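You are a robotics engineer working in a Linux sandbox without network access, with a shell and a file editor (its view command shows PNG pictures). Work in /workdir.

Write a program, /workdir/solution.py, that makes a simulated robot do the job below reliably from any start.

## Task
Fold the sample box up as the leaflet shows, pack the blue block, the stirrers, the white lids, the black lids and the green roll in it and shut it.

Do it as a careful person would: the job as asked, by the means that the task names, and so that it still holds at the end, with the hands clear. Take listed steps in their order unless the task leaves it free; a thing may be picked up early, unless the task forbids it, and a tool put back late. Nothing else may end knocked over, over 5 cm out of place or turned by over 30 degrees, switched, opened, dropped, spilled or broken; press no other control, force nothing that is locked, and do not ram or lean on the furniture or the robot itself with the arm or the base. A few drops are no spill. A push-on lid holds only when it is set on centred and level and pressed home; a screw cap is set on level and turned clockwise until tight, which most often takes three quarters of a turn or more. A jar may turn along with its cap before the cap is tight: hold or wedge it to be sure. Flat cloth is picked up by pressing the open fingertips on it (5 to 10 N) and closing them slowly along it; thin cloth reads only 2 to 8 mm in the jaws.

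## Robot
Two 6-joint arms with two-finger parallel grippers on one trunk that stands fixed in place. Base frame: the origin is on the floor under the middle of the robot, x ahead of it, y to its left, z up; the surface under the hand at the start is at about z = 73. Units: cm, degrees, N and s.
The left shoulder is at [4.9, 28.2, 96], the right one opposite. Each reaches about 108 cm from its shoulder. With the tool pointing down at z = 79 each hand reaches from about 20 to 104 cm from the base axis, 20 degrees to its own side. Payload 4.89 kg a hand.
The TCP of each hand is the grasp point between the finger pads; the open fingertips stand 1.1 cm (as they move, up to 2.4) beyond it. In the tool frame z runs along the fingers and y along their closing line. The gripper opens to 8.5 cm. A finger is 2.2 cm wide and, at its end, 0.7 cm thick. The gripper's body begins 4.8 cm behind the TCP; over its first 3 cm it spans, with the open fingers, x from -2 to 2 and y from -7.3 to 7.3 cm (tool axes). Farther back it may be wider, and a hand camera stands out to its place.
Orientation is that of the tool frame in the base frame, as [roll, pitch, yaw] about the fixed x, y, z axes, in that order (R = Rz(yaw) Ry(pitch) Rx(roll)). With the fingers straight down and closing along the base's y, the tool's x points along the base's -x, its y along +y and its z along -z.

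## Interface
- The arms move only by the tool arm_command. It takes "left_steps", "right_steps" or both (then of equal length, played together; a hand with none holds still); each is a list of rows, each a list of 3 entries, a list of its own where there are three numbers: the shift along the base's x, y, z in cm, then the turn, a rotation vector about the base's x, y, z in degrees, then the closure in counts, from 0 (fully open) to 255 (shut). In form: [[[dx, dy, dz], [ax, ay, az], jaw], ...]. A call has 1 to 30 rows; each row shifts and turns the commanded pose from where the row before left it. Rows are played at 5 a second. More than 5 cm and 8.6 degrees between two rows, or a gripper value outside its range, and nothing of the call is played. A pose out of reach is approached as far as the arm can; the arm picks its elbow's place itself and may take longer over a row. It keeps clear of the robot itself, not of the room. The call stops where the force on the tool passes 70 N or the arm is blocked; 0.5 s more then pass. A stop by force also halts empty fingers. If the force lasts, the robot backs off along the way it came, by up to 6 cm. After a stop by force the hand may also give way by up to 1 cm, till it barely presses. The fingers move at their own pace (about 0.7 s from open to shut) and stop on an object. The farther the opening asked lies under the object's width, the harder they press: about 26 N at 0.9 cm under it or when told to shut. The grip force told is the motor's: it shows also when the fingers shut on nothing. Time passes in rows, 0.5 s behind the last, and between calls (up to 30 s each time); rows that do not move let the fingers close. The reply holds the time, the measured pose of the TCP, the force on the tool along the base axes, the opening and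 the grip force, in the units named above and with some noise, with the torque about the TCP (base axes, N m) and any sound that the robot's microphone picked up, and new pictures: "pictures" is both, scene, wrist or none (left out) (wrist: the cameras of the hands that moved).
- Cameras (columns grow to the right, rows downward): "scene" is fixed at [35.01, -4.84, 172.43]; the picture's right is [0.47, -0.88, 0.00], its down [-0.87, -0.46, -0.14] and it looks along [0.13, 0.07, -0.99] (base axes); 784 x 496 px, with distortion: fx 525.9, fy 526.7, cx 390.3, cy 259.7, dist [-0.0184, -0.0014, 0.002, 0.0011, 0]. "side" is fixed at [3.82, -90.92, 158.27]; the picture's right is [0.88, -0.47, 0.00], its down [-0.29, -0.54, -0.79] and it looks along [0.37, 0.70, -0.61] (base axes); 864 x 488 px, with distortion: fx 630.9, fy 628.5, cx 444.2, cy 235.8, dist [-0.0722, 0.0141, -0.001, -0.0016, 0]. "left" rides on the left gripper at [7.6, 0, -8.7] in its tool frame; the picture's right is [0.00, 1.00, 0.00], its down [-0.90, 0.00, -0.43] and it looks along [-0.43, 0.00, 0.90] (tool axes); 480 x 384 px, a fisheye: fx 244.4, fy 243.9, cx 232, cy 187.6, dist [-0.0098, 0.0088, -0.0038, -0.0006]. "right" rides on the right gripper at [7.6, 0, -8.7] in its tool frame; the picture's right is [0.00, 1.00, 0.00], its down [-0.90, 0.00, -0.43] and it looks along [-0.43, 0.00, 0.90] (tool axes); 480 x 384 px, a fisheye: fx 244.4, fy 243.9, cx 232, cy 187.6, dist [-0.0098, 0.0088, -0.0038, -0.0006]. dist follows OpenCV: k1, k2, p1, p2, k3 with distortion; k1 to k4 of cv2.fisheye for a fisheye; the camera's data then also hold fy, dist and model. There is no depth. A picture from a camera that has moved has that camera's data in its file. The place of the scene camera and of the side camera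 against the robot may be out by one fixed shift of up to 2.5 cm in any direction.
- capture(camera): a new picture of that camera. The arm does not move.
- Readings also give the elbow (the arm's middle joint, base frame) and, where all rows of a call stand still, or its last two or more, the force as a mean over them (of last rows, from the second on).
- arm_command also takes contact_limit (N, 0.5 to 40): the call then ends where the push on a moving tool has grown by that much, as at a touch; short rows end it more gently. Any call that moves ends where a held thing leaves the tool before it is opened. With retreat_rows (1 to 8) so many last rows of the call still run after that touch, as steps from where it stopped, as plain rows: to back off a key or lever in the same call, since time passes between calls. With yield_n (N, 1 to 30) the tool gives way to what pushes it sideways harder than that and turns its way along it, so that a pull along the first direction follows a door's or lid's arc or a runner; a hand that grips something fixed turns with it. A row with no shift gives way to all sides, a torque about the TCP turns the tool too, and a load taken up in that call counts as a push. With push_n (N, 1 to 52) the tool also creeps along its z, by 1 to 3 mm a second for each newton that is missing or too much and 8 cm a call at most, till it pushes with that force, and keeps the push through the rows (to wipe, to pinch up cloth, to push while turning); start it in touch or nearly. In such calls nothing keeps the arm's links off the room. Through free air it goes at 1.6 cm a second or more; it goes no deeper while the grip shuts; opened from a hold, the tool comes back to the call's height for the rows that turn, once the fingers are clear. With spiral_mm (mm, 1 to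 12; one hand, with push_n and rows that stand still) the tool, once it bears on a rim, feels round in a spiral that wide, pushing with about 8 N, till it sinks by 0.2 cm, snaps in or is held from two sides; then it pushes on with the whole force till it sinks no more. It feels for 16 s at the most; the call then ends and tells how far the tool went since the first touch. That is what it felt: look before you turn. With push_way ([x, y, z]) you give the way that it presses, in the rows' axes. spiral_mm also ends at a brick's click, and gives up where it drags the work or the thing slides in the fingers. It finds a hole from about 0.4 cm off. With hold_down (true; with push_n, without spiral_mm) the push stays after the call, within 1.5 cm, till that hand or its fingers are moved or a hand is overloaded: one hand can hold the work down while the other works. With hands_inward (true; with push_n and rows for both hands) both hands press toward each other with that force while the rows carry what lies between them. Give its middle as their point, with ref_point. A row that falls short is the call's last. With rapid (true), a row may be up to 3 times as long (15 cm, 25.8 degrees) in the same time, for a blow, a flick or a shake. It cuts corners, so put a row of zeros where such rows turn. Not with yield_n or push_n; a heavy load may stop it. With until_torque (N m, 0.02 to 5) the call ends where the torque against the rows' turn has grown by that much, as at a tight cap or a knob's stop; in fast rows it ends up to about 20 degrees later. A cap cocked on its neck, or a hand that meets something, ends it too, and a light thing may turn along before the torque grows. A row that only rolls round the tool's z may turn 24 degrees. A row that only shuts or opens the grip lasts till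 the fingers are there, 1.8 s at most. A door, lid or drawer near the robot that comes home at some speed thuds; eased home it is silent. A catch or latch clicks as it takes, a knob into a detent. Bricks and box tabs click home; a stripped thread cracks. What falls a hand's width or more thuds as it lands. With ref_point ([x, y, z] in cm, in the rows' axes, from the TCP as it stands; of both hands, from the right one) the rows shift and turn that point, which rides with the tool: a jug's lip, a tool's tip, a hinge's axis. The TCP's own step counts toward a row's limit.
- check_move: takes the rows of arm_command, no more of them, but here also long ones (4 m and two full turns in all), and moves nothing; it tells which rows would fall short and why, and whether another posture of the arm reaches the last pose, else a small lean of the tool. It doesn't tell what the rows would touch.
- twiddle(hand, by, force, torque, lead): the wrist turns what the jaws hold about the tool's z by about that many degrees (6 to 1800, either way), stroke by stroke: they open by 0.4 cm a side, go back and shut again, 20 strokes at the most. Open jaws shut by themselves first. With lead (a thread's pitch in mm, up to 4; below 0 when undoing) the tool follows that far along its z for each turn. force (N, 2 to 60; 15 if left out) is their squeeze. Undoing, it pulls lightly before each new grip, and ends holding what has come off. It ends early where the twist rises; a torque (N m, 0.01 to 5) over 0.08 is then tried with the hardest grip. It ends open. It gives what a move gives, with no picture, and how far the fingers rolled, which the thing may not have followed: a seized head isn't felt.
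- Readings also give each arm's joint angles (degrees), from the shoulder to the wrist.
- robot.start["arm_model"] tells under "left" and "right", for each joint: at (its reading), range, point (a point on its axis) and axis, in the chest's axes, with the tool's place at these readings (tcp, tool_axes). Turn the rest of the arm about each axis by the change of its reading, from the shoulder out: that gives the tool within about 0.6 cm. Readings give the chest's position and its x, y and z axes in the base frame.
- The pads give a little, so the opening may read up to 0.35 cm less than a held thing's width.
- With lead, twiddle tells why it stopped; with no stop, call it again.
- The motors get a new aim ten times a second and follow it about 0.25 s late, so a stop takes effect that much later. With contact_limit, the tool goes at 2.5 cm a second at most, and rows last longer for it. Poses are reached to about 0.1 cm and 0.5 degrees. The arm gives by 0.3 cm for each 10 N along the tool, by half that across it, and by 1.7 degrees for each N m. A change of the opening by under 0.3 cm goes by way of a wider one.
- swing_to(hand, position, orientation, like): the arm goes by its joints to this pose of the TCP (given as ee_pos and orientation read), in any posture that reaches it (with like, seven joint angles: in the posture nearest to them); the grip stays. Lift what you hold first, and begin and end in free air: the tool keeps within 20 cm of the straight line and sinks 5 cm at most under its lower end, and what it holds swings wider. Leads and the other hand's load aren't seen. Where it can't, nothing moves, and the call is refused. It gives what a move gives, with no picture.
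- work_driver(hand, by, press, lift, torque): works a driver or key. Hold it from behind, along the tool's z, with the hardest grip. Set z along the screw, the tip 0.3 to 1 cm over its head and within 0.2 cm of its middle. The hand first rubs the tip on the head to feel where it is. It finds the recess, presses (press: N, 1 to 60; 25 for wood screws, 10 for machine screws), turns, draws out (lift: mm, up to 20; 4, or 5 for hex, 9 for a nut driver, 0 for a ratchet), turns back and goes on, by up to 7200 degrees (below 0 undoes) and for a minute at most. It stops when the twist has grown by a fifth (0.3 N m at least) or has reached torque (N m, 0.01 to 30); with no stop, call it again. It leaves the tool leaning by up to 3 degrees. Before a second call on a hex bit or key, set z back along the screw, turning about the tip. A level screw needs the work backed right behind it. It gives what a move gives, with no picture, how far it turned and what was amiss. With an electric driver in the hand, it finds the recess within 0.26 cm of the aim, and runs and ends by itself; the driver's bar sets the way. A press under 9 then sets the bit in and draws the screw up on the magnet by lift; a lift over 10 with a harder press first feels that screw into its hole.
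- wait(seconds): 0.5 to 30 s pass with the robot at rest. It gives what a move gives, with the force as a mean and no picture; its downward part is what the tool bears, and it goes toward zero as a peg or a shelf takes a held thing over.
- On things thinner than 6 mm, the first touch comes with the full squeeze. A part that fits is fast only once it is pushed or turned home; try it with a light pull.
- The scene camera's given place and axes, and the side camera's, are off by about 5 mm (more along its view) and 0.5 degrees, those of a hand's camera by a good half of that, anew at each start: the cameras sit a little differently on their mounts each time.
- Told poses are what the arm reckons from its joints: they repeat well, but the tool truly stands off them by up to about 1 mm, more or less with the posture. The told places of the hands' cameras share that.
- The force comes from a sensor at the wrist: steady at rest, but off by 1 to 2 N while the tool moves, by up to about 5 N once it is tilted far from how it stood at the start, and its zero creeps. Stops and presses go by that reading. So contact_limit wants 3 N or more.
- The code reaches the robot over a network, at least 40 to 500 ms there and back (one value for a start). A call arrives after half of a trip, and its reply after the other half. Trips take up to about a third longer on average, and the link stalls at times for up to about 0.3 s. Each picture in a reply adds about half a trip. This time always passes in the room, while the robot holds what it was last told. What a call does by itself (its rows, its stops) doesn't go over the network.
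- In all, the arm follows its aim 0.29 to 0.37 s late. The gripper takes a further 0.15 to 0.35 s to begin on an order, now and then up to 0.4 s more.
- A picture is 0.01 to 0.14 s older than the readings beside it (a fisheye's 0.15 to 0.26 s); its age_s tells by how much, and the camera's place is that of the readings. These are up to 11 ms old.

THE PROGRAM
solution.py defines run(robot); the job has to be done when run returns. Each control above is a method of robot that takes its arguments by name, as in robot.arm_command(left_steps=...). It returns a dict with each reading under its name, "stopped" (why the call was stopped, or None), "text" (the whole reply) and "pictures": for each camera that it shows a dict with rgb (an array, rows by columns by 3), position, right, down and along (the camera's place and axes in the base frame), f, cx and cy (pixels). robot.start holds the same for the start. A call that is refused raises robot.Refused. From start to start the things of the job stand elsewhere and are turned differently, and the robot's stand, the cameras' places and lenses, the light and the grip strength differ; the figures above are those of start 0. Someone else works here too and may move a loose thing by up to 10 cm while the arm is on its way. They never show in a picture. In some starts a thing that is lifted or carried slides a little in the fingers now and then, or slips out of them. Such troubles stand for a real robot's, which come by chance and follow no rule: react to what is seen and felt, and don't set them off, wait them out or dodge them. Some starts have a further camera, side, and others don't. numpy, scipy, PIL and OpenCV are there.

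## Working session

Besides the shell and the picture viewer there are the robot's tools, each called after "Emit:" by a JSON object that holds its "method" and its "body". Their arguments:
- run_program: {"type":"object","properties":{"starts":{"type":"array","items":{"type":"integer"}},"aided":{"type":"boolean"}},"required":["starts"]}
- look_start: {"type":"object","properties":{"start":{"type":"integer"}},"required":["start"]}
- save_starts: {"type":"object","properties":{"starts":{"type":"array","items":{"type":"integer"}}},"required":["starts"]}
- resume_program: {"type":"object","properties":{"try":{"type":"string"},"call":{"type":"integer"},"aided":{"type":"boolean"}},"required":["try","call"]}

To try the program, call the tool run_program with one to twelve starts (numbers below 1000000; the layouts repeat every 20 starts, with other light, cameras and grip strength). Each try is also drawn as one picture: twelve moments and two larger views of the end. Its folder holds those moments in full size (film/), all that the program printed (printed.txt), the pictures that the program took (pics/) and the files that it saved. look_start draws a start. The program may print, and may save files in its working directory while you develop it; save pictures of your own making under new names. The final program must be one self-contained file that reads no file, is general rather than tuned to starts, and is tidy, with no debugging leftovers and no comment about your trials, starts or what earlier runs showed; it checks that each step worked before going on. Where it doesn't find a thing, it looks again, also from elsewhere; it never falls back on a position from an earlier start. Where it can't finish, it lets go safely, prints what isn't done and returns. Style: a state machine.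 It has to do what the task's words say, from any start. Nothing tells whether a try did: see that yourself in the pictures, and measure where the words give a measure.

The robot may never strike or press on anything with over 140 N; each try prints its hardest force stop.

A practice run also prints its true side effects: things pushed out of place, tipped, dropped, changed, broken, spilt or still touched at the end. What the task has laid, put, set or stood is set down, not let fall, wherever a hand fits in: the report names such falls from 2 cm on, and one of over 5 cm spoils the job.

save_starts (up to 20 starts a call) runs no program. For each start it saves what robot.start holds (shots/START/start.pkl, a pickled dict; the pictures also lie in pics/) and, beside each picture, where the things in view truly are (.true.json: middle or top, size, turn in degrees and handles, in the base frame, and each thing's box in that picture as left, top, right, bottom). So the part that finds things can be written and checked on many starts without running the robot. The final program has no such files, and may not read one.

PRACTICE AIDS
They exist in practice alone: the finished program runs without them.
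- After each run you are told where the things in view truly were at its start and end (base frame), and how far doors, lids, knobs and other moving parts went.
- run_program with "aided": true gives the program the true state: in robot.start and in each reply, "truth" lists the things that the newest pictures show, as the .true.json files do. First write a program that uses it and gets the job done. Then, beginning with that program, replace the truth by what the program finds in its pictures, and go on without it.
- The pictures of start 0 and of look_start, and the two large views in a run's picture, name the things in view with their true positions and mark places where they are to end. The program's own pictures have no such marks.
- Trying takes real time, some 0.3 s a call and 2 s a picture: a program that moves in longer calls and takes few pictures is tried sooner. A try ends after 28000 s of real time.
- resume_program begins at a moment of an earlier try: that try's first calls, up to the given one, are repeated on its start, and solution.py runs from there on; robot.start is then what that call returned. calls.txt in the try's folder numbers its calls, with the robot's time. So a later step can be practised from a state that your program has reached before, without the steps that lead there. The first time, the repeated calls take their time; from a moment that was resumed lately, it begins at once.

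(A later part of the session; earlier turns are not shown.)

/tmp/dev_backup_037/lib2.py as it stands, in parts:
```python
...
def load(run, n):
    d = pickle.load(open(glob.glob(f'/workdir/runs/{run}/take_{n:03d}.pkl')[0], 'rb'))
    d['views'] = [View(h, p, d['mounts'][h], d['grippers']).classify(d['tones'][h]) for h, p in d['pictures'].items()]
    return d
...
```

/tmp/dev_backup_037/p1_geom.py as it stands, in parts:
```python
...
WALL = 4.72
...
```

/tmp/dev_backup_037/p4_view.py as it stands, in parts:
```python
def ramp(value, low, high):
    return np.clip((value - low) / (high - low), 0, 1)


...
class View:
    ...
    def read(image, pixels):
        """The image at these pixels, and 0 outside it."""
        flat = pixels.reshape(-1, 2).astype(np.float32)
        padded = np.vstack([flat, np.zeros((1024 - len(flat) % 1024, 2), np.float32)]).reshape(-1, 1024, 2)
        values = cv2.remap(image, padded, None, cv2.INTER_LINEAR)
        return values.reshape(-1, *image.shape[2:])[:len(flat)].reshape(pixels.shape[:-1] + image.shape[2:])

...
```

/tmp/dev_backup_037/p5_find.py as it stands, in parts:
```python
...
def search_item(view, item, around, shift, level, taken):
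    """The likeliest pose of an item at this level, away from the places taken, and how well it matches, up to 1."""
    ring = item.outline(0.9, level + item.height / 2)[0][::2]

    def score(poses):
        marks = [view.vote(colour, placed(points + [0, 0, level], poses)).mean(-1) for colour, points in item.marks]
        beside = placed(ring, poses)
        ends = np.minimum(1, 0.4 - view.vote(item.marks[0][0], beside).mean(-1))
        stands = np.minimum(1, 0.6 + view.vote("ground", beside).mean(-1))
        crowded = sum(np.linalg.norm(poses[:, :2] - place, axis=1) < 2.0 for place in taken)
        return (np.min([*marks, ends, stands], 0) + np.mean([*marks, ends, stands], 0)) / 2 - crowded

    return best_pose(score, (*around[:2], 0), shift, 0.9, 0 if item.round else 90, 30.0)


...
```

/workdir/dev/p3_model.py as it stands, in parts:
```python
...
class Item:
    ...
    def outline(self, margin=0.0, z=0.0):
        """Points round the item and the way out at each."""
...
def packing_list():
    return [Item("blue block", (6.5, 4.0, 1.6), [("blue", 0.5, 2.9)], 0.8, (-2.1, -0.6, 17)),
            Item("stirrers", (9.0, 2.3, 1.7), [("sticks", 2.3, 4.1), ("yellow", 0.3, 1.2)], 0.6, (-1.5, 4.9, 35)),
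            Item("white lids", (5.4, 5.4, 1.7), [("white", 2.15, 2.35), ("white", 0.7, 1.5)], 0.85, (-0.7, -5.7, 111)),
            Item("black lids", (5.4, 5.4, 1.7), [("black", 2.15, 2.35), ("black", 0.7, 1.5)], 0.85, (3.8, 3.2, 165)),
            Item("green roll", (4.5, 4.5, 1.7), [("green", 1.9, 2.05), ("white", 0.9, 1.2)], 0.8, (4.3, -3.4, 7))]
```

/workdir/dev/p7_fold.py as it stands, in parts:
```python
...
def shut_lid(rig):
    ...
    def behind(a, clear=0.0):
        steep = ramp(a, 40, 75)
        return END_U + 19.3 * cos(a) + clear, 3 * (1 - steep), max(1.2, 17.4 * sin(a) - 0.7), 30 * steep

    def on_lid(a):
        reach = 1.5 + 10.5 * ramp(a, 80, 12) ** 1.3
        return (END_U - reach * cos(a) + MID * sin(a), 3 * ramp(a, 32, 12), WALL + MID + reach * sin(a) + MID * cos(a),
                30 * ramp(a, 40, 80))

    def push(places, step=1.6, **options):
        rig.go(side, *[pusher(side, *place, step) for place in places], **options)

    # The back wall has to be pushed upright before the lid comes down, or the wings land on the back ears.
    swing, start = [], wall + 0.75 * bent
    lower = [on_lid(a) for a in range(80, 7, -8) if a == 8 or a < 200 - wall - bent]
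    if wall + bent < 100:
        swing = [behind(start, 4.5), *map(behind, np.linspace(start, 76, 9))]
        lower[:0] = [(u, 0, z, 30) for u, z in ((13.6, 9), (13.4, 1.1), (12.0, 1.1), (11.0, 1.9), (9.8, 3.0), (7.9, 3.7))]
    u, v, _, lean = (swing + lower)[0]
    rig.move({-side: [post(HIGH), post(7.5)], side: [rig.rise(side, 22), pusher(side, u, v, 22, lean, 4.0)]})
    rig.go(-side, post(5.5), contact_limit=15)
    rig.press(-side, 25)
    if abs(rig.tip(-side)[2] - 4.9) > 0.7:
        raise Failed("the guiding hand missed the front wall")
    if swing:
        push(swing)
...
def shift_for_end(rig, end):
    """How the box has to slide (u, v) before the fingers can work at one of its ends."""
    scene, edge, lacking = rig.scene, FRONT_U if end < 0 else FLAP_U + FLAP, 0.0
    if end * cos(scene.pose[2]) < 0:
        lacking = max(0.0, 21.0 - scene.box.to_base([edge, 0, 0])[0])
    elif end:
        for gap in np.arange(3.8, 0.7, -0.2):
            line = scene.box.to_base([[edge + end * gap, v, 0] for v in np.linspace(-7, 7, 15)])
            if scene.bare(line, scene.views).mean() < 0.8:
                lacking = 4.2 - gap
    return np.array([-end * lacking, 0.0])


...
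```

```bash
cd /workdir && python3 - <<'EOF'
def sub(path, old, new):
    s = open(path).read(); assert s.count(old) == 1, (path, old, s.count(old)); open(path, 'w').write(s.replace(old, new))
p='dev/p5_find.py'
sub(p, '''    ring = item.outline(0.9, level + item.height / 2)[0][::2]
''', '''    ring = item.outline(0.9, level + item.height / 2)[0][::2]
    slack = 0.15 if item.round and shift > 10 else 0.4  # in a wide search, a corner of paper mustn't pass for a lid
''')
sub(p, "ends = np.minimum(1, 0.4 - view", "ends = np.minimum(1, slack - view")
sub(p, "stands = np.minimum(1, 0.6 + view", "stands = np.minimum(1, slack + 0.2 + view")
p='dev/p7_fold.py'
sub(p, "lacking = 4.2 - gap", "lacking = 5.0 - gap")
sub(p, "3 * (1 - steep), max", "3 - 6 * steep, max")
sub(p, "3 * ramp(a, 32, 12), WALL", "6 * ramp(a, 56, 12) - 3, WALL")
sub(p, "[(u, 0, z, 30) for", "[(u, -3, z, 30) for")
EOF
cd dev && python3 t14.py | head -9; cat > t16.py <<'EOF'
from lib2 import *
from multiprocessing import Pool
def one(f):
    run, n = f.split('/')[-2], int(f[-7:-4]); d = load(run, n); out = []
    if not (len(d['views']) == 2 and d['views'][0].position[2] > 110 or d['tag'].startswith(('PACK','CLEAR')) and len(d['views']) == 1): return out
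    for it in packing_list():
        t = d['truth'].get(it.name)
        if not t or t['centre'][2] > 73.95 or not it.round: continue
        c = np.array(t['centre'][:2])
        if len(d['views']) == 1 and np.linalg.norm(d['views'][0].position[:2] - c) > 16: continue
        m = max(search_item(v, it, c + [3, 2], 12, 0.0, [])[1] for v in d['views'])
        out.append((round(float(m), 2), it.name, len(d['views']), run, n))
    return out
with Pool(2) as P: res = [r for o in P.map(one, sorted(glob.glob('/workdir/runs/041*/take_*.pkl') + glob.glob('/workdir/runs/0[23]*/take_003.pkl'))) for r in o]
for k in (2, 1): print(len([r for r in res if r[2] == k]), sorted(r for r in res if r[2] == k)[:8])
EOF
python3 t16.py
```

```text
blue block 32 true min [np.float32(1.0), np.float32(1.0), np.float32(1.0), np.float32(1.0), np.float32(1.0)] false max [np.float64(0.49), np.float64(0.58), np.float64(0.58), np.float64(0.59), np.float64(0.6), np.float64(0.6)]
stirrers 32 true min [np.float32(0.64), np.float32(0.82), np.float32(0.84), np.float32(0.84), np.float32(0.86)] false max [np.float64(0.3), np.float64(0.3), np.float64(0.3), np.float64(0.3), np.float64(0.31), np.float64(0.37)]
white lids 32 true min [np.float32(1.0), np.float32(1.0), np.float32(1.0), np.float32(1.0), np.float32(1.0)] false max [np.float64(0.67), np.float64(0.67), np.float64(0.67), np.float64(0.67), np.float64(0.67), np.float64(0.69)]
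black lids 32 true min [np.float32(0.9), np.float32(0.91), np.float32(0.91), np.float32(0.95), np.float32(0.97)] false max [np.float64(0.68), np.float64(0.69), np.float64(0.7), np.float64(0.7), np.float64(0.71), np.float64(0.72)]
green roll 32 true min [np.float32(0.99), np.float32(0.99), np.float32(0.99), np.float32(1.0), np.float32(1.0)] false max [np.float64(0.2), np.float64(0.2), np.float64(0.2), np.float64(0.2), np.float64(0.2), np.float64(0.2)]
('black lids', '041_start8', 3, np.float32(0.9), np.float64(0.72), array([ 81., -19.]), 3.94, 5.08)
('black lids', '041_start0', 3, np.float32(1.0), np.float64(0.71), array([ 80., -25.]), 4.48, 4.86)
('black lids', '028_start1', 3, np.float32(1.0), np.float64(0.7), array([ 75., -17.]), 4.65, 4.9)
('black lids', '041_start47', 3, np.float32(1.0), np.float64(0.7), array([ 91., -17.]), 4.75, 4.97)
107 [(0.9, 'black lids', 2, '041_start8', 3), (0.91, 'black lids', 2, '027_start13', 3), (0.91, 'black lids', 2, '028_start13', 3), (0.93, 'white lids', 2, '037_start18', 3), (0.94, 'black lids', 2, '041_start8', 230), (0.94, 'white lids', 2, '041_start38', 3), (0.95, 'black lids', 2, '037_start18', 3), (0.97, 'black lids', 2, '041_start5', 3)]
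73 [(0.15, 'green roll', 1, '041_start11', 203), (0.15, 'green roll', 1, '041_start38', 199), (0.15, 'green roll', 1, '041_start41', 194), (0.15, 'green roll', 1, '041_start5', 169), (0.15, 'green roll', 1, '041_start6', 179), (0.18, 'green roll', 1, '041_start47', 163), (0.19, 'white lids', 1, '041_start14', 191), (0.33, 'white lids', 1, '041_start41', 215)]
```

```bash
cd /workdir && ls && wc -l dev/p[0-9]_*.py && cat B && cat R
```

```text
B
L
R
S
__pycache__
dev
pics
runs
shots
solution.py
start0
  129 dev/p1_geom.py
  149 dev/p2_arms.py
  113 dev/p3_model.py
  101 dev/p4_view.py
  191 dev/p5_find.py
  235 dev/p6_rig.py
  233 dev/p7_fold.py
  203 dev/p8_pack.py
  240 dev/p9_job.py
 1594 total
#!/usr/bin/env python3
"""B [try:call ...] [stop=step name]: dev build"""
import sys, glob, base64, py_compile, os, pickle
os.chdir('/workdir')
a = [x.split(':') for x in sys.argv[1:] if not x.startswith(('stop=','+'))]; stop = next((x[5:] for x in sys.argv[1:] if x.startswith('stop=')), None)
blob = base64.b64encode(pickle.dumps([pickle.load(open(glob.glob(f'runs/{r}/state_{int(n):03d}.pkl')[0], 'rb')) for r, n in a])).decode() if a else None
src = ''.join(open(f).read() for f in sorted(glob.glob('dev/p[0-9]_*.py')) + ['dev/dbg.py'] + [f'dev/{x[1:]}.py' for x in sys.argv[1:] if x[0]=='+'])
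open('solution.py', 'w').write(src + f'\ndef run(robot):\n    dev_run(robot, {blob!r}, {stop!r})\n')
py_compile.compile('solution.py', doraise=True); os.system('date')
#!/bin/bash
# R run : short digest of each start
for d in /workdir/runs/$1_*; do
echo "### $(basename $d): $(grep '== END' $d/log.txt) | last: $(grep 'SEE' $d/log.txt | tail -2 | grep -o 'BW=[0-9]*\|LID=[0-9]*\|FLAP=[0-9]*' | sort -u | tr '\n' ' ')"
grep '^!!\|^== CLEAR\|^== MAKE\|^== FIND\|^== RECOVER\|Traceback' $d/log.txt | cut -c1-170
grep -v 'folded, packed' $d/printed.txt | cut -c1-170
done
```

```bash
cd /workdir && cat dev/p1_geom.py dev/p2_arms.py dev/p3_model.py
```

```text
"""Folds the sample box in the leaflet's order, packs the five items and shuts the lid.

The box's frame has its origin under the middle of the box's floor, u toward the lid, v to the left and z up.
Lengths are in cm, angles in degrees and forces in N.
"""
import itertools
import re
from collections import Counter, namedtuple
from enum import Enum, auto

import cv2
import numpy as np
from scipy.spatial.transform import Rotation

# The robot
TABLE_Z = 73.0
HANDS = ("left", "right")
DOWN = np.diag([-1.0, 1.0, -1.0])
OPEN = 8.5
PAD_HALF = 1.1
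PAD_THICK = 0.75
GIVE = 0.034  # how far the arm gives for each N
WRIST_LENGTH = 24.2
WRIST_OFFSET = 12.7
WRIST_CLEAR = 28.8  # the wrist can't come nearer to its arm's column
ROLL_LIMIT = 171.0
HIGH = 16.0  # the fingertips clear the box at this height

# The box's blank
CARD = 0.3
MID = CARD / 2
WALL = 4.72
SIDE_V = 9.64
END_U = 7.64
EAR_U = 7.32
LID_U = END_U + WALL
LID_V = 9.2
FLAP_U = 26.62
FLAP = 3.9
WING = 3.9
FRONT_U = -17.9


def sin(deg):
    return np.sin(np.radians(deg))


def cos(deg):
    return np.cos(np.radians(deg))


def turn(vector):
    return Rotation.from_rotvec(np.radians(vector)).as_matrix()


def rot_x(deg):
    return turn([deg, 0, 0])


def rot_y(deg):
    return turn([0, deg, 0])


def rot_z(deg):
    return turn([0, 0, deg])


def tip_reach(width):
    """How far the fingertips stand beyond the TCP at this opening."""
    return np.sqrt(5.75 ** 2 - (width / 2 - 0.57) ** 2) - 3.3


def jaw_counts(width):
    return int(np.clip(round(255 * (1 - width / OPEN)), 0, 255))


def facing(camera_heading, lean=0.0, lean_heading=None):
    """Fingers down, the camera toward a heading, the wrist leant toward a heading."""
    heading = camera_heading if lean_heading is None else lean_heading
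    return turn(lean * np.array([-sin(heading), cos(heading), 0])) @ rot_z(camera_heading + 180) @ DOWN


def wrap(deg):
    return (deg + 180) % 360 - 180


def block_distance(points, corners):
    """How far the points are from the block that the corners span; below 0 within it."""
    beyond = np.maximum(corners.min(0) - points, points - corners.max(0))
    return np.linalg.norm(np.maximum(beyond, 0), axis=-1) + np.minimum(beyond.max(-1), 0)


def attitude(axes):
    """The tool's axes as [lean about x, lean about y, camera heading]."""
    swing = np.cross([0, 0, -1.0], axes[:, 2])
    size = np.linalg.norm(swing)
    lean = swing / max(size, 1e-9) * np.degrees(np.arctan2(size, -axes[2, 2]))
    camera = turn(-lean) @ axes[:, 0]
    return np.array([lean[0], lean[1], np.degrees(np.arctan2(camera[1], camera[0]))])


def axes_of(angles):
    return turn([angles[0], angles[1], 0]) @ facing(angles[2])


class Way:
    """A waypoint: the place of a point of the fingertips, the tool's axes and the opening."""

    def __init__(self, point, axes, width, step=4.0, offset=(0, 0, 0), rest=0):
        self.axes = axes
        self.tcp = np.asarray(point, float) - np.asarray(offset, float) - axes[:, 2] * tip_reach(width)
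        self.width, self.step, self.rest = width, step, rest


class Frame:
    """A level frame on the table."""

    def __init__(self, x, y, z, yaw):
        self.origin, self.yaw, self.axes = np.array([x, y, z], float), yaw, rot_z(yaw)

    def to_base(self, points):
        return self.origin + np.asarray(points, float) @ self.axes.T

    def to_local(self, points):
        return (np.asarray(points, float) - self.origin) @ self.axes


class Failed(Exception):
    """A move or a look didn't go as it should."""


class Arms:
    """Turns waypoints into rows and keeps track of what the arms were last told."""

    def __init__(self, robot):
        self.robot = robot
        self.reading = robot.start
        self.aim = {hand: self.pose(hand) for hand in HANDS}
        self.width = {hand: self.opening(hand) for hand in HANDS}
        self.column = {hand: np.add(robot.start["chest position"], robot.start["arm_model"][hand]["point"][0])[:2]
                       for hand in HANDS}
        self.heard = ""

    def pose(self, hand):
        axes = Rotation.from_euler("xyz", self.reading[hand + "_orientation"], degrees=True).as_matrix()
        return np.array(self.reading[hand + "_ee_pos"], float), axes

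    def opening(self, hand):
        return min(OPEN, self.reading[hand + "_grip_width"])

    def force(self, hand):
        return np.array(self.reading[hand + "_ft_force"], float)

    def tip(self, hand):
        tcp, axes = self.pose(hand)
        return tcp + axes[:, 2] * tip_reach(self.opening(hand))

    def send(self, rows, **options):
        self.reading = self.robot.arm_command(**{hand + "_steps": r for hand, r in rows.items()}, **options)
        self.heard += self.reading["text"]
        if self.reading["stopped"]:
            self.aim = {hand: self.pose(hand) for hand in HANDS}
        return self.reading["stopped"]

    def wrist(self, hand, tcp, axes):
        """Where the wrist stands, seen from above, from its arm's column."""
        return (tcp - WRIST_LENGTH * axes[:, 2])[:2] - self.column[hand]

    def roll(self, hand, tcp, axes):
        """The last joint's angle in this pose; it can't pass through 180 degrees."""
        wrist = self.wrist(hand, tcp, axes)
        swing = np.degrees(np.arcsin(min(1.0, WRIST_OFFSET / np.linalg.norm(wrist))))
        pan = np.degrees(np.arctan2(wrist[1], wrist[0])) + (swing if hand == "left" else -swing)
        return wrap(attitude(axes)[2] - pan - 180)

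    def eased(self, hand, tcp, axes):
        """The axes, leant away from the arm's column and turned off the last joint's stop where that is needed."""
        wrist = self.wrist(hand, tcp, axes)
        distance = np.linalg.norm(wrist)
        lean = np.degrees(max(0.0, WRIST_CLEAR - distance) / WRIST_LENGTH)
        axes = turn(lean * np.array([-wrist[1], wrist[0], 0]) / distance) @ axes
        roll = self.roll(hand, tcp, axes)
        return rot_z(np.clip(roll, -ROLL_LIMIT, ROLL_LIMIT) - roll) @ axes

    def sample(self, frame, tracks):
        """One pose and opening for each row and hand; the hands' waypoints are reached together."""
        poses = {hand: [] for hand in tracks}
        now = {hand: self.aim[hand] for hand in tracks}
        for k in range(max(map(len, tracks.values()))):
            legs, count, rest = {}, 1, 0
            for hand, track in tracks.items():
                way = track[min(k, len(track) - 1)]
                tcp = frame.to_base(way.tcp)
                axes = self.eased(hand, tcp, frame.axes @ way.axes)
                shift, start = tcp - now[hand][0], attitude(now[hand][1])
                spin = attitude(axes) - start
                spin[2] = wrap(spin[2])
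                if abs(spin[2]) > 30:
                    rolled = self.roll(hand, tcp, axes) - self.roll(hand, *now[hand])
                    spin[2] += 360 * round((rolled - spin[2]) / 360)
                count = max(count, np.linalg.norm(shift) / way.step, np.linalg.norm(spin) / 8.0)
                rest = max(rest, way.rest if k < len(track) else 0)
                legs[hand] = (now[hand][0], start, shift, spin, way.width)
                now[hand] = (tcp, axes)
            count = int(np.ceil(count - 1e-6))
            for hand, (tcp, start, shift, spin, width) in legs.items():
                for part in np.minimum(np.arange(1, count + rest + 1) / count, 1.0):
                    poses[hand].append((tcp + part * shift, axes_of(start + part * spin), width))
        return poses

    def rows_along(self, poses):
        """Rows from the present aim through the poses, with the number of the pose each row heads for."""
        rows, index = {hand: [] for hand in poses}, []
        now = dict(self.aim)
        for k in range(len(next(iter(poses.values())))):
            legs = {}
            for hand, track in poses.items():
                tcp, axes, width = track[k]
                spin = Rotation.from_matrix(axes @ now[hand][1].T).as_rotvec(degrees=True)
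                legs[hand] = (tcp - now[hand][0], spin, width)
                now[hand] = (tcp, axes)
            count = int(max(max(np.linalg.norm(s) / 4.9, np.linalg.norm(w) / 8.5) for s, w, _ in legs.values())) + 1
            for hand, (shift, spin, width) in legs.items():
                rows[hand] += [[(shift / count).tolist(), (spin / count).tolist(), jaw_counts(width)]] * count
            index += [k] * count
        return rows, index

    def move(self, frame, tracks, carrying=False, **options):
        """Plays the waypoints; returns why the move was stopped, or None."""
        poses = self.sample(frame, tracks)
        while next(iter(poses.values())):
            rows, index = self.rows_along(poses)
            count = max(n for n in range(1, min(30, len(index)) + 1) if n == len(index) or index[n] != index[n - 1])
            stopped = self.send({hand: r[:count] for hand, r in rows.items()}, **options)
            done = index[count - 1]
            if stopped:
                row = re.search(r"row (\d+)", stopped)
                done = index[min(int(row.group(1)), count) - 1] if row else done
            for hand, track in poses.items():
                self.width[hand] = track[done][2]
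                if not stopped:
                    short = f"{hand} hand out of reach" in self.reading["text"]
                    self.aim[hand] = self.pose(hand) if short else track[done][:2]
            if stopped and (carrying or "left the tool" not in stopped):
                return stopped
            poses = {hand: track[min(done + 1, len(track) - bool(stopped)):] for hand, track in poses.items()}
        return None

    def reaches(self, frame, hand, ways):
        """Whether the arm can follow these waypoints."""
        poses = self.sample(frame, {hand: ways})[hand]
        rows, now = [], self.aim[hand]
        for tcp, axes, width in poses[::-(len(poses) // 12 + 1)][::-1]:
            spin = Rotation.from_matrix(axes @ now[1].T).as_rotvec(degrees=True)
            rows.append([(tcp - now[0]).tolist(), spin.tolist(), jaw_counts(width)])
            now = (tcp, axes)
        return "fall short" not in self.robot.check_move(**{hand + "_steps": rows})["text"]

    def settle(self, hand):
        """Takes the measured pose of a hand in free air as its aim, if the two have drifted apart."""
        if np.linalg.norm(self.pose(hand)[0] - self.aim[hand][0]) > 0.12:
            self.aim[hand] = self.pose(hand)

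    def capture(self, hand):
        """A picture from a hand that is at rest in free air."""
        self.reading = {**self.reading, **self.robot.capture(camera=hand)}
        self.settle(hand)
        return self.reading["pictures"][hand]

    def press(self, hand, newtons):
        """Presses straight down with one hand and leaves the push on."""
        rows = [[[0, 0, 0], [0, 0, 0], jaw_counts(self.width[hand])]] * 4
        self.send({hand: rows}, push_n=newtons, hold_down=True, push_way=[0, 0, -1])

    def unpress(self, hand):
        """After a kept push the aim lies below the tool by what the arm gives."""
        tcp, axes = self.pose(hand)
        self.aim[hand] = (tcp - [0, 0, GIVE * max(0.0, self.force(hand)[2])], self.aim[hand][1])


def side_name(side):
    return "left" if side > 0 else "right"


def cut_pattern():
    """The blank's panels as name: (parent, a point of the crease, the way out from it, outline)."""
    def both(half):
        return half + [(u, -v) for u, v in reversed(half)]

    panels = {
        "floor": (None, (0, 0), (1, 0), both([(-END_U, SIDE_V), (END_U, SIDE_V)])),
        "front wall": ("floor", (-END_U, 0), (-1, 0), both([(-12.36, SIDE_V), (-END_U, SIDE_V)])),
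        "wall top": ("front wall", (-12.36, 0), (-1, 0), both([(-13.05, LID_V), (-12.36, LID_V)])),
        "inner wall": ("wall top", (-13.05, 0), (-1, 0),
                       both([(-17.6, 3.4), (-17.9, 3.9), (-17.9, 6.7), (-17.6, 7.2), (-17.6, LID_V), (-13.05, LID_V)])),
        "back wall": ("floor", (END_U, 0), (1, 0), both([(END_U, SIDE_V), (LID_U, SIDE_V)])),
        "lid": ("back wall", (LID_U, 0), (1, 0), both([(LID_U, LID_V), (FLAP_U, LID_V)])),
        "flap": ("lid", (FLAP_U, 0), (1, 0), both([(FLAP_U, 8.8), (FLAP_U + FLAP, 7.6)])),
    }
    for side in (1, -1):
        name, top = side_name(side), SIDE_V + WALL
        halves = {
            "side": ("floor", (0, SIDE_V), (0, 1), [(-EAR_U, SIDE_V), (EAR_U, SIDE_V), (EAR_U, top), (-EAR_U, top)]),
            "front ear": (name + " side", (-EAR_U, 0), (-1, 0),
                          [(-EAR_U, 10.0), (-EAR_U, 14.16), (-11.3, 14.16), (-13.36, 13.1), (-13.36, 10.0)]),
            "back ear": (name + " side", (EAR_U, 0), (1, 0),
                         [(EAR_U, 10.0), (EAR_U, 14.16), (10.8, 14.16), (12.76, 13.1), (12.76, 10.0)]),
            "wing": ("lid", (0, LID_V), (0, 1),
                     [(13.0, LID_V), (26.0, LID_V), (24.5, LID_V + WING), (17.2, LID_V + WING), (14.5, 11.55), (13.4, 10.3)]),
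        }
        for part, (parent, crease, out, outline) in halves.items():
            mirror = np.array([1, side])
            panels[f"{name} {part}"] = (parent, crease * mirror, out * mirror, outline * mirror)
    return panels


def rim_of(outline):
    """Points along a flat panel's rim, and the way out of the panel at each."""
    corners = np.array([[u, v, MID] for u, v in outline])
    rim, out = [], []
    for a, b in zip(corners, np.roll(corners, -1, 0)):
        count = max(1, round(np.linalg.norm(b - a) / 0.6))
        rim += [a + (b - a) * k / count for k in range(count)]
        normal = np.cross(b - a, [0, 0, 1]) / np.linalg.norm(b - a)
        out += [normal * np.sign(normal @ (a - corners.mean(0)))] * count
    return np.array(rim), np.array(out)


PANELS = cut_pattern()
RIMS = {name: rim_of(outline) for name, (_, _, _, outline) in PANELS.items()}
Panel = namedtuple("Panel", "rim out normal")


def folded(angles):
    """The panels in the box's frame, with the creases bent by these angles."""
    places, panels = {None: (np.eye(3), np.zeros(3))}, {}
    for name, (parent, crease, (out_u, out_v), _) in PANELS.items():
        bend, pivot = turn(angles.get(name, 0.0) * np.array([out_v, -out_u, 0])), np.array([*crease, MID])
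        axes, shift = places[parent]
        axes, shift = places[name] = (axes @ bend, shift + axes @ (pivot - bend @ pivot))
        rim, out = RIMS[name]
        panels[name] = Panel(rim @ axes.T + shift, out @ axes.T, axes[:, 2])
    return panels


class Item:
    """A thing to pack, round or oblong along its own x.

    Its marks are (colour, from, to) along or out from its middle, the outermost first; it is known by a match of `sure`.
    Its slot is its place (u, v, turn) on the box's floor, which leaves room for the fingers.
    """

    def __init__(self, name, size, marks, sure, slot):
        self.name, self.sure, self.slot = name, sure, np.array(slot, float)
        self.length, self.width, self.height = size
        self.round = self.length == self.width
        self.marks = [(colour, self.patch(near, far)) for colour, near, far in marks]
        self.pose = None

    def patch(self, near, far):
        if self.round:
            flat = [(r * cos(a), r * sin(a)) for r in (near, far) for a in np.arange(0, 360, 30) + 40 * r]
        else:
            flat = [(sign * u, v * self.width)
                    for sign in (1, -1) for u in np.linspace(near, far, 4) for v in (-0.36, 0, 0.36)]
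        return np.c_[flat, np.full(len(flat), self.height)]

    def outline(self, margin=0.0, z=0.0):
        """Points round the item and the way out at each."""
        if self.round:
            out = np.array([[cos(a), sin(a), 0] for a in range(0, 360, 10)])
            return out * (self.width / 2 + margin) + [0, 0, z], out
        half = np.array([self.length / 2, self.width / 2, 0])
        out = np.repeat([[1, 0, 0], [0, 1, 0], [-1, 0, 0], [0, -1, 0]], 9, 0)
        along = np.tile(np.linspace(-0.9, 0.9, 9), 4)[:, None] * np.cross([0, 0, 1], out)
        return (out + along) * half + margin * out + [0, 0, z], out

    def distance_from(self, points):
        """How far the points are from the item, seen from above; below 0 within it."""
        flat = Frame(*self.pose[:2], 0, self.pose[2]).to_local(points)[..., :2]
        if self.round:
            return np.linalg.norm(flat, axis=-1) - self.width / 2
        return block_distance(flat, np.array([[-self.length, -self.width], [self.length, self.width]]) / 2)


def packing_list():
    return [Item("blue block", (6.5, 4.0, 1.6), [("blue", 0.5, 2.9)], 0.8, (-2.1, -0.6, 17)),
            Item("stirrers", (9.0, 2.3, 1.7), [("sticks", 2.3, 4.1), ("yellow", 0.3, 1.2)], 0.6, (-1.5, 4.9, 35)),
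            Item("white lids", (5.4, 5.4, 1.7), [("white", 2.15, 2.35), ("white", 0.7, 1.5)], 0.85, (-0.7, -5.7, 111)),
            Item("black lids", (5.4, 5.4, 1.7), [("black", 2.15, 2.35), ("black", 0.7, 1.5)], 0.85, (3.8, 3.2, 165)),
            Item("green roll", (4.5, 4.5, 1.7), [("green", 1.9, 2.05), ("white", 0.9, 1.2)], 0.8, (4.3, -3.4, 7))]
```

```bash
cd /workdir && cat dev/p4_view.py dev/p5_find.py
```

```text
def ramp(value, low, high):
    return np.clip((value - low) / (high - low), 0, 1)


def tones(rgb):
    """Warmth, greenness and lightness; the first two don't change with shade."""
    red, green, blue = np.moveaxis(np.log(rgb + 4), -1, 0)
    return np.stack([red - blue, green - (red + blue) / 2, (red + green + blue) / 3], -1)


def gripper_blocks(width):
    """Blocks that wrap the gripper, in its tool frame."""
    tip, half = tip_reach(width), width / 2
    spans = [((-1.3, 1.3), (half - 0.2, half + 1.1), (tip - 4, tip + 0.2)),
             ((-1.6, 1.6), (half - 0.2, half + 3.3), (tip - 6, tip - 2.6)),
             ((-2.2, 2.2), (min(half, 1.0) - 1, 7.4), (-7.5, tip - 5.2))]
    return [np.array(list(itertools.product(*span))) * [1, sign, 1] for span in spans for sign in (1, -1)]


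class View:
    """A hand camera's picture. The mount is the camera's own small shift and turn from its told place."""

    def __init__(self, name, picture, mount, grippers=()):
        self.name, self.picture, self.mount = name, picture, mount
        self.axes = np.array([picture["right"], picture["down"], picture["along"]], float).T
        self.position = np.array(picture["position"], float)
        self.rgb = cv2.GaussianBlur(picture["rgb"].astype(np.float32), (0, 0), 0.6)
        self.tones = tones(cv2.GaussianBlur(self.rgb, (0, 0), 0.7))
        self.clear = np.ones(self.rgb.shape[:2], np.float32)
        rows, columns = np.indices(self.clear.shape)
        self.clear[np.hypot(columns - picture["cx"], rows - picture["cy"]) > picture["f"]] = 0
        for tcp, axes, width in grippers:
            for block in gripper_blocks(width):
                self.hide(tcp + block @ axes.T)

    def hide(self, corners):
        edges = np.concatenate([np.linspace(a, b, 4) for a, b in itertools.combinations(corners, 2)])
        edges = edges[(edges - self.position) @ self.axes[:, 2] > 0.5]
        if len(edges) > 2:
            cv2.fillConvexPoly(self.clear, cv2.convexHull(self.project(edges).round().astype(np.int32)), 0)

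    def project(self, points, mount=None):
        mount, p = self.mount if mount is None else mount, self.picture
        x, y, z = np.moveaxis(((points - self.position) @ self.axes - mount[:3]) @ turn(mount[3:]), -1, 0)
        r = np.hypot(x, y) + 1e-9
        angle = np.minimum(np.arctan2(r, z), 1.5)
        scale = angle * np.polyval([*p["dist"][::-1], 1], angle ** 2) / r
        return np.stack([p["f"] * x * scale + p["cx"], p["fy"] * y * scale + p["cy"]], -1)

    @staticmethod
    def read(image, pixels):
        """The image at these pixels, and 0 outside it."""
        flat = pixels.reshape(-1, 2).astype(np.float32)
        padded = np.vstack([flat, np.zeros((1024 - len(flat) % 1024, 2), np.float32)]).reshape(-1, 1024, 2)
        values = cv2.remap(image, padded, None, cv2.INTER_LINEAR)
        return values.reshape(-1, *image.shape[2:])[:len(flat)].reshape(pixels.shape[:-1] + image.shape[2:])

    def table_tone(self):
        """The table's warmth and greenness: it is the less green of the two warm things that fill the work area."""
        grid = np.array(list(itertools.product(range(24, 72), range(-24, 25), [TABLE_Z])))
        pixels = self.project(grid)
        seen = self.read(self.tones, pixels)[self.read(self.clear, pixels) > 0.99]
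        seen = seen[(seen[:, 0] > np.percentile(seen[:, 0], 80) - 0.2) & (seen[:, 2] > 3.2)]
        low, high = np.percentile(seen[:, 1], [8, 92])
        return np.median(seen[seen[:, 1] <= max((low + high) / 2, low + 0.03)], 0)[:2]

    def classify(self, table_tone):
        """Maps, from 0 to 1, of how much each pixel looks like table, card and the items' colours."""
        warm, green = self.tones[..., 0] - table_tone[0], self.tones[..., 1] - table_tone[1]
        wood = ramp(abs(warm - 0.05), 0.3, 0.2) * ramp(abs(green), 0.05, 0.025)
        lit = (wood > 0.8) & (self.clear > 0) & (self.tones[..., 2] > 3.2)
        light = self.tones[..., 2] - (np.median(self.tones[..., 2][lit]) if lit.sum() > 500 else 4.4)
        grey = ramp(warm, -0.16, -0.26) * ramp(warm, -0.7, -0.55) * ramp(green, 0.1, 0.06)
        shade = tones(self.rgb)[..., 2]
        stripes = cv2.GaussianBlur(abs(shade - cv2.GaussianBlur(shade, (0, 0), 2.5)), (0, 0), 2.0)
        cream = ramp(green, 0.015, 0.04) * ramp(warm, -0.42, -0.3) * ramp(light, -0.9, -0.5)
        maps = {
            "table": wood * ramp(light, -1.1, -0.8) * ramp(light, 0.65, 0.45),
            "card": ramp(green, 0.025, 0.055) * ramp(green, 0.24, 0.17) * ramp(warm, -0.27, -0.17) * ramp(light, -1.7, -1.3),
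            "sticks": cv2.GaussianBlur(cream, (0, 0), 1.0) * ramp(stripes, 0.015, 0.035),
            "blue": ramp(warm, -0.48, -0.62) * ramp(green, 0.14, 0.08) * ramp(light, -1.3, -1.0),
            "white": grey * ramp(light, 0.25, 0.5),
            "black": np.maximum(grey * ramp(light, 0.72, 0.52), ramp(light, -0.8, -1.1)),
            "green": ramp(green, 0.07, 0.15) * ramp(warm, -0.1, -0.25),
            "yellow": ramp(green, 0.14, 0.22) * ramp(warm, 0.15, 0.35),
        }
        maps["ground"] = np.maximum(maps["table"], maps["card"])
        self.maps = {key: value.astype(np.float32) for key, value in maps.items()}
        return self

    def vote(self, colour, points):
        """1 where the points have that colour, -1 where they have another, 0 where they aren't seen."""
        return self.read((2 * self.maps[colour] - 1) * self.clear, self.project(points))

    def mask_of(self, outlines):
        mask = np.zeros_like(self.clear)
        for outline in outlines:
            cv2.fillPoly(mask, [(16 * self.project(outline)).round().astype(np.int32)], 1, shift=4)
        return mask


MOUNT_SPREAD = np.array([0.25, 0.25, 0.4, 0.3, 0.3, 0.3])
LOOSE = np.array([2.0, 2.0, 5.0])
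TIGHT = np.array([0.05, 0.05, 0.15])
CREASE_SPREAD = 2.0
Fit = namedtuple("Fit", "pose angles share")


def placed(points, poses):
    """Points of a thing on the table at each of the poses (x, y, yaw)."""
    poses = np.asarray(poses, float)[..., None, :]
    c, s = cos(poses[..., 2]), sin(poses[..., 2])
    u, v, z = np.asarray(points, float).T
    x, y = poses[..., 0] + c * u - s * v, poses[..., 1] + s * u + c * v
    return np.stack([x, y, np.broadcast_to(z + TABLE_Z, x.shape)], -1)


def pose_grid(middle, shift, step, spin, spin_step):
    shifts, spins = np.arange(-shift, shift + 1e-6, step), np.arange(-spin, spin + 1e-6, spin_step)
    return np.asarray(middle) + np.array(list(itertools.product(shifts, shifts, spins)))


def best_pose(score, around, shift, step, spin, spin_step):
    """Searches a grid of poses, then finer grids round the best of them."""
    poses = pose_grid(around, shift, step, spin, spin_step)
    for keep in (8, 1):
        scores = np.concatenate([score(part) for part in np.array_split(poses, len(poses) // 2000 + 1)])
        step, spin_step = step / 3, spin_step / 3
        poses = np.vstack([pose_grid(pose, 2 * step, step, 2 * spin_step * bool(spin), spin_step)
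                           for pose in poses[np.argsort(-scores)[:keep]]])
    scores = score(poses)
    return poses[scores.argmax()], scores.max()


def search_box(views, angles, around, shift, spin):
    """The pose at which card is seen on the box and none round it."""
    panels = folded(angles).values()
    on = np.vstack([panel.rim.mean(0) + part * (panel.rim[::every] - panel.rim.mean(0))
                    for panel in panels for part, every in ((0.8, 8), (0.4, 18))])
    ring = np.vstack([panel.rim + 1.5 * way for panel in panels
                      for way in (panel.out, panel.normal, -panel.normal)])[::5] * [1, 1, 0]
    rings = []
    for view in views:
        covered = cv2.dilate(view.mask_of(placed(panel.rim, around) for panel in panels), np.ones((5, 5)))
        rings.append(ring[view.read(covered, view.project(placed(ring, around))) == 0])

    def score(poses):
        return sum(view.vote("card", placed(on, poses)).mean(-1) - view.vote("card", placed(off, poses)).mean(-1)
                   for view, off in zip(views, rings))

    return best_pose(score, around, shift, 3.0, spin, 10.0)[0]


def rim_points(angles):
    """The points of all panels' rims in one array, with the way along the rim and the panel's normal at each."""
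    return np.hstack([[(rim + np.roll(rim, -1, 0)) / 2, np.cross(normal, out), np.broadcast_to(normal, rim.shape)]
                      for rim, out, normal in folded(angles).values()])


def outline_points(view, angles, pose):
    """Which rim points the view should show against the table, their offsets to the card's face and their ways out."""
    mask = view.mask_of(placed(panel.rim, pose) for panel in folded(angles).values())
    mask = cv2.morphologyEx(mask, cv2.MORPH_CLOSE, np.ones((7, 7)))
    camera = Frame(*pose[:2], TABLE_Z, pose[2]).to_local(view.position)
    rim, along, normal = rim_points(angles)
    offsets = MID * normal * np.sign(((camera - rim) * normal).sum(1, keepdims=True))
    pixels = view.project(placed(rim + offsets, pose))
    along = view.project(placed(rim + offsets + 0.1 * along, pose)) - pixels
    length = np.linalg.norm(along, axis=1, keepdims=True)
    out = along[:, ::-1] * [1, -1] / (length + 1e-9)
    out[view.read(mask, pixels + 4 * out) > 0.5] *= -1
    inner, near, far = (view.read(mask, pixels + k * out) for k in (-4, 2, 6))
    free = (inner > 0.5) & (near < 0.5) & (far < 0.5) & (length[:, 0] > 0.15)
    free &= np.min([view.read(view.clear, pixels + k * out) for k in (-6, 0, 6)], 0) > 0.99
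    return np.flatnonzero(free), offsets[free], out[free]


def find_edges(view, pixels, normals, reach, inside):
    """The pixels, within reach along the normals, at which a thing ends, and whether such an end was seen."""
    steps = np.arange(-reach - 5, reach + 5.1, 0.5)
    lines = pixels[:, None] + steps[:, None] * normals[:, None]
    lines = lines[:, :, None] + np.array([-1.5, 0, 1.5])[:, None] * (normals[:, ::-1] * [1, -1])[:, None, None]
    rgb, thing = view.read(view.rgb, lines).mean(2), view.read(inside, lines).mean(2)
    index = np.arange(10, len(steps) - 10)

    def mean(profile, offsets):
        return np.mean([profile[:, index + k] for k in offsets], 0)

    ends = ramp(mean(thing, range(-9, -2)) - mean(thing, range(3, 10)), 0.2, 0.7)
    step = np.linalg.norm(mean(rgb, (-1, -2, -3)) - mean(rgb, (1, 2, 3)), axis=-1) * ends
    best, rows = np.clip(step.argmax(1), 1, len(index) - 2), np.arange(len(pixels))
    before, peak, after = (step[rows, best + k] for k in (-1, 0, 1))
    fine = np.clip((after - before) / (4 * peak - 2 * before - 2 * after + 1e-6), -0.5, 0.5)
    edges = pixels + (steps[index[best]] + 0.5 * fine)[:, None] * normals
    return edges, (peak > 5) & (peak >= np.maximum(before, after))


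def settle_fit(misses, start, spread):
    """Least squares that pays little heed to large misses (pixels); the values keep near 0 by their spread."""
    values = np.array(start, float)
    for tolerance in (4.0, 2.0, 1.0, 1.0):
        miss = misses(values)
        slopes = np.array([(misses(values + 1e-3 * unit) - miss) / 1e-3 for unit in np.eye(len(values))]).T
        weights = 1 / (1 + (miss / tolerance) ** 2) ** 2
        normal = slopes.T @ (weights[:, None] * slopes) + np.diag(1 / spread ** 2)
        values -= np.linalg.solve(normal, slopes.T @ (weights * miss) + values / spread ** 2)
    return values


def fit_box(views, angles, pose, spread, calibrate=False):
    """Fits the box's outline to the views, by its pose and the creases that are neither flat nor locked."""
    loose = [name for name, angle in angles.items() if angle not in (0, 90)]
    mounts = {view.name: view.mount for view in views} if calibrate else {}
    spread = np.concatenate([spread, [CREASE_SPREAD] * len(loose)] + [MOUNT_SPREAD] * len(mounts))
    values = np.concatenate([np.zeros(3 + len(loose)), *mounts.values()])

    def shape(values):
        return {**angles, **{name: angles[name] + change for name, change in zip(loose, values[3:])}}

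    def misses(values):
        points = placed(rim_points(shape(values))[0], pose + values[:3])
        trial = dict(zip(mounts, values[3 + len(loose):].reshape(-1, 6)))
        return np.concatenate([((view.project(points[index] + offsets, trial.get(view.name)) - edges) * normals).sum(1)
                               for view, index, offsets, normals, edges in marks])

    for reach in (10, 5, 3):
        marks, wanted, now = [], 0, pose + values[:3]
        points = placed(rim_points(shape(values))[0], now)
        for view in views:
            index, offsets, normals = outline_points(view, shape(values), now)
            offsets = offsets @ rot_z(now[2]).T
            edges, seen = find_edges(view, view.project(points[index] + offsets), normals, reach, view.maps["card"])
            marks.append((view, index[seen], offsets[seen], normals[seen], edges[seen]))
            wanted += len(index)
        values = settle_fit(misses, values, spread)
        for mount, value in zip(mounts.values(), values[3 + len(loose):].reshape(-1, 6)):
            mount[:] = value
    return Fit(pose + values[:3], shape(values), np.sum(abs(misses(values)) < 2.0) / max(wanted, 20))


def crease_range(views, angles, pose, name):
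    """The least and the greatest angle of a crease at which the box covers the card that is seen."""
    trials = np.arange(-40 if name.endswith("ear") else 0, 121, 2)
    scores = np.zeros(len(trials))
    votes = [(2 * view.maps["card"] - 1) * view.clear for view in views]
    for k, angle in enumerate(trials):
        rims = [placed(panel.rim, pose) for panel in folded({**angles, name: angle}).values()]
        scores[k] = sum((view.mask_of(rims) * vote).sum() for view, vote in zip(views, votes))
    likely = trials[scores >= scores.max() - 25 - 0.04 * np.ptp(scores)]
    return likely.min(), likely.max()


def search_item(view, item, around, shift, level, taken):
    """The likeliest pose of an item at this level, away from the places taken, and how well it matches, up to 1."""
    ring = item.outline(0.9, level + item.height / 2)[0][::2]
    slack = 0.15 if item.round and shift > 10 else 0.4  # in a wide search, a corner of paper mustn't pass for a lid

    def score(poses):
        marks = [view.vote(colour, placed(points + [0, 0, level], poses)).mean(-1) for colour, points in item.marks]
        beside = placed(ring, poses)
        ends = np.minimum(1, slack - view.vote(item.marks[0][0], beside).mean(-1))
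        stands = np.minimum(1, slack + 0.2 + view.vote("ground", beside).mean(-1))
        crowded = sum(np.linalg.norm(poses[:, :2] - place, axis=1) < 2.0 for place in taken)
        return (np.min([*marks, ends, stands], 0) + np.mean([*marks, ends, stands], 0)) / 2 - crowded

    return best_pose(score, (*around[:2], 0), shift, 0.9, 0 if item.round else 90, 30.0)


def fit_item(view, item, pose, level):
    """Fits the item's pose to its outline: that of its foot on the camera's side and that of its top elsewhere."""
    pose, values, (points, out) = np.array(pose, float), np.zeros(3), item.outline(0.0, level)
    inside = np.max([1 - view.maps["ground"]] + [view.maps[colour] for colour, _ in item.marks], 0)
    far = ((view.position - placed(points, pose)) * (placed(points + out, pose) - placed(points, pose))).sum(1) < 0
    rim = points + np.outer(far, [0, 0, item.height])

    def pixels_of(points, values):
        return view.project(placed(points, pose + values))

    def misses(values):
        return ((pixels_of(rim, values) - edges) * normals).sum(1)[seen]

    for reach in (7, 3):
        pixels = pixels_of(rim, values)
        along = pixels_of(rim + 0.1 * np.cross([0, 0, 1], out), values) - pixels
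        normals = along[:, ::-1] * [1, -1] / np.linalg.norm(along, axis=1, keepdims=True)
        normals *= np.sign(((pixels_of(rim + 0.1 * out, values) - pixels) * normals).sum(1))[:, None]
        edges, seen = find_edges(view, pixels, normals, reach, inside)
        seen &= view.read(view.clear, pixels + 4 * normals) > 0.99
        values = settle_fit(misses, values, np.array([0.2, 0.2, 0.01 if item.round else 5.0]))
    return pose + values
```

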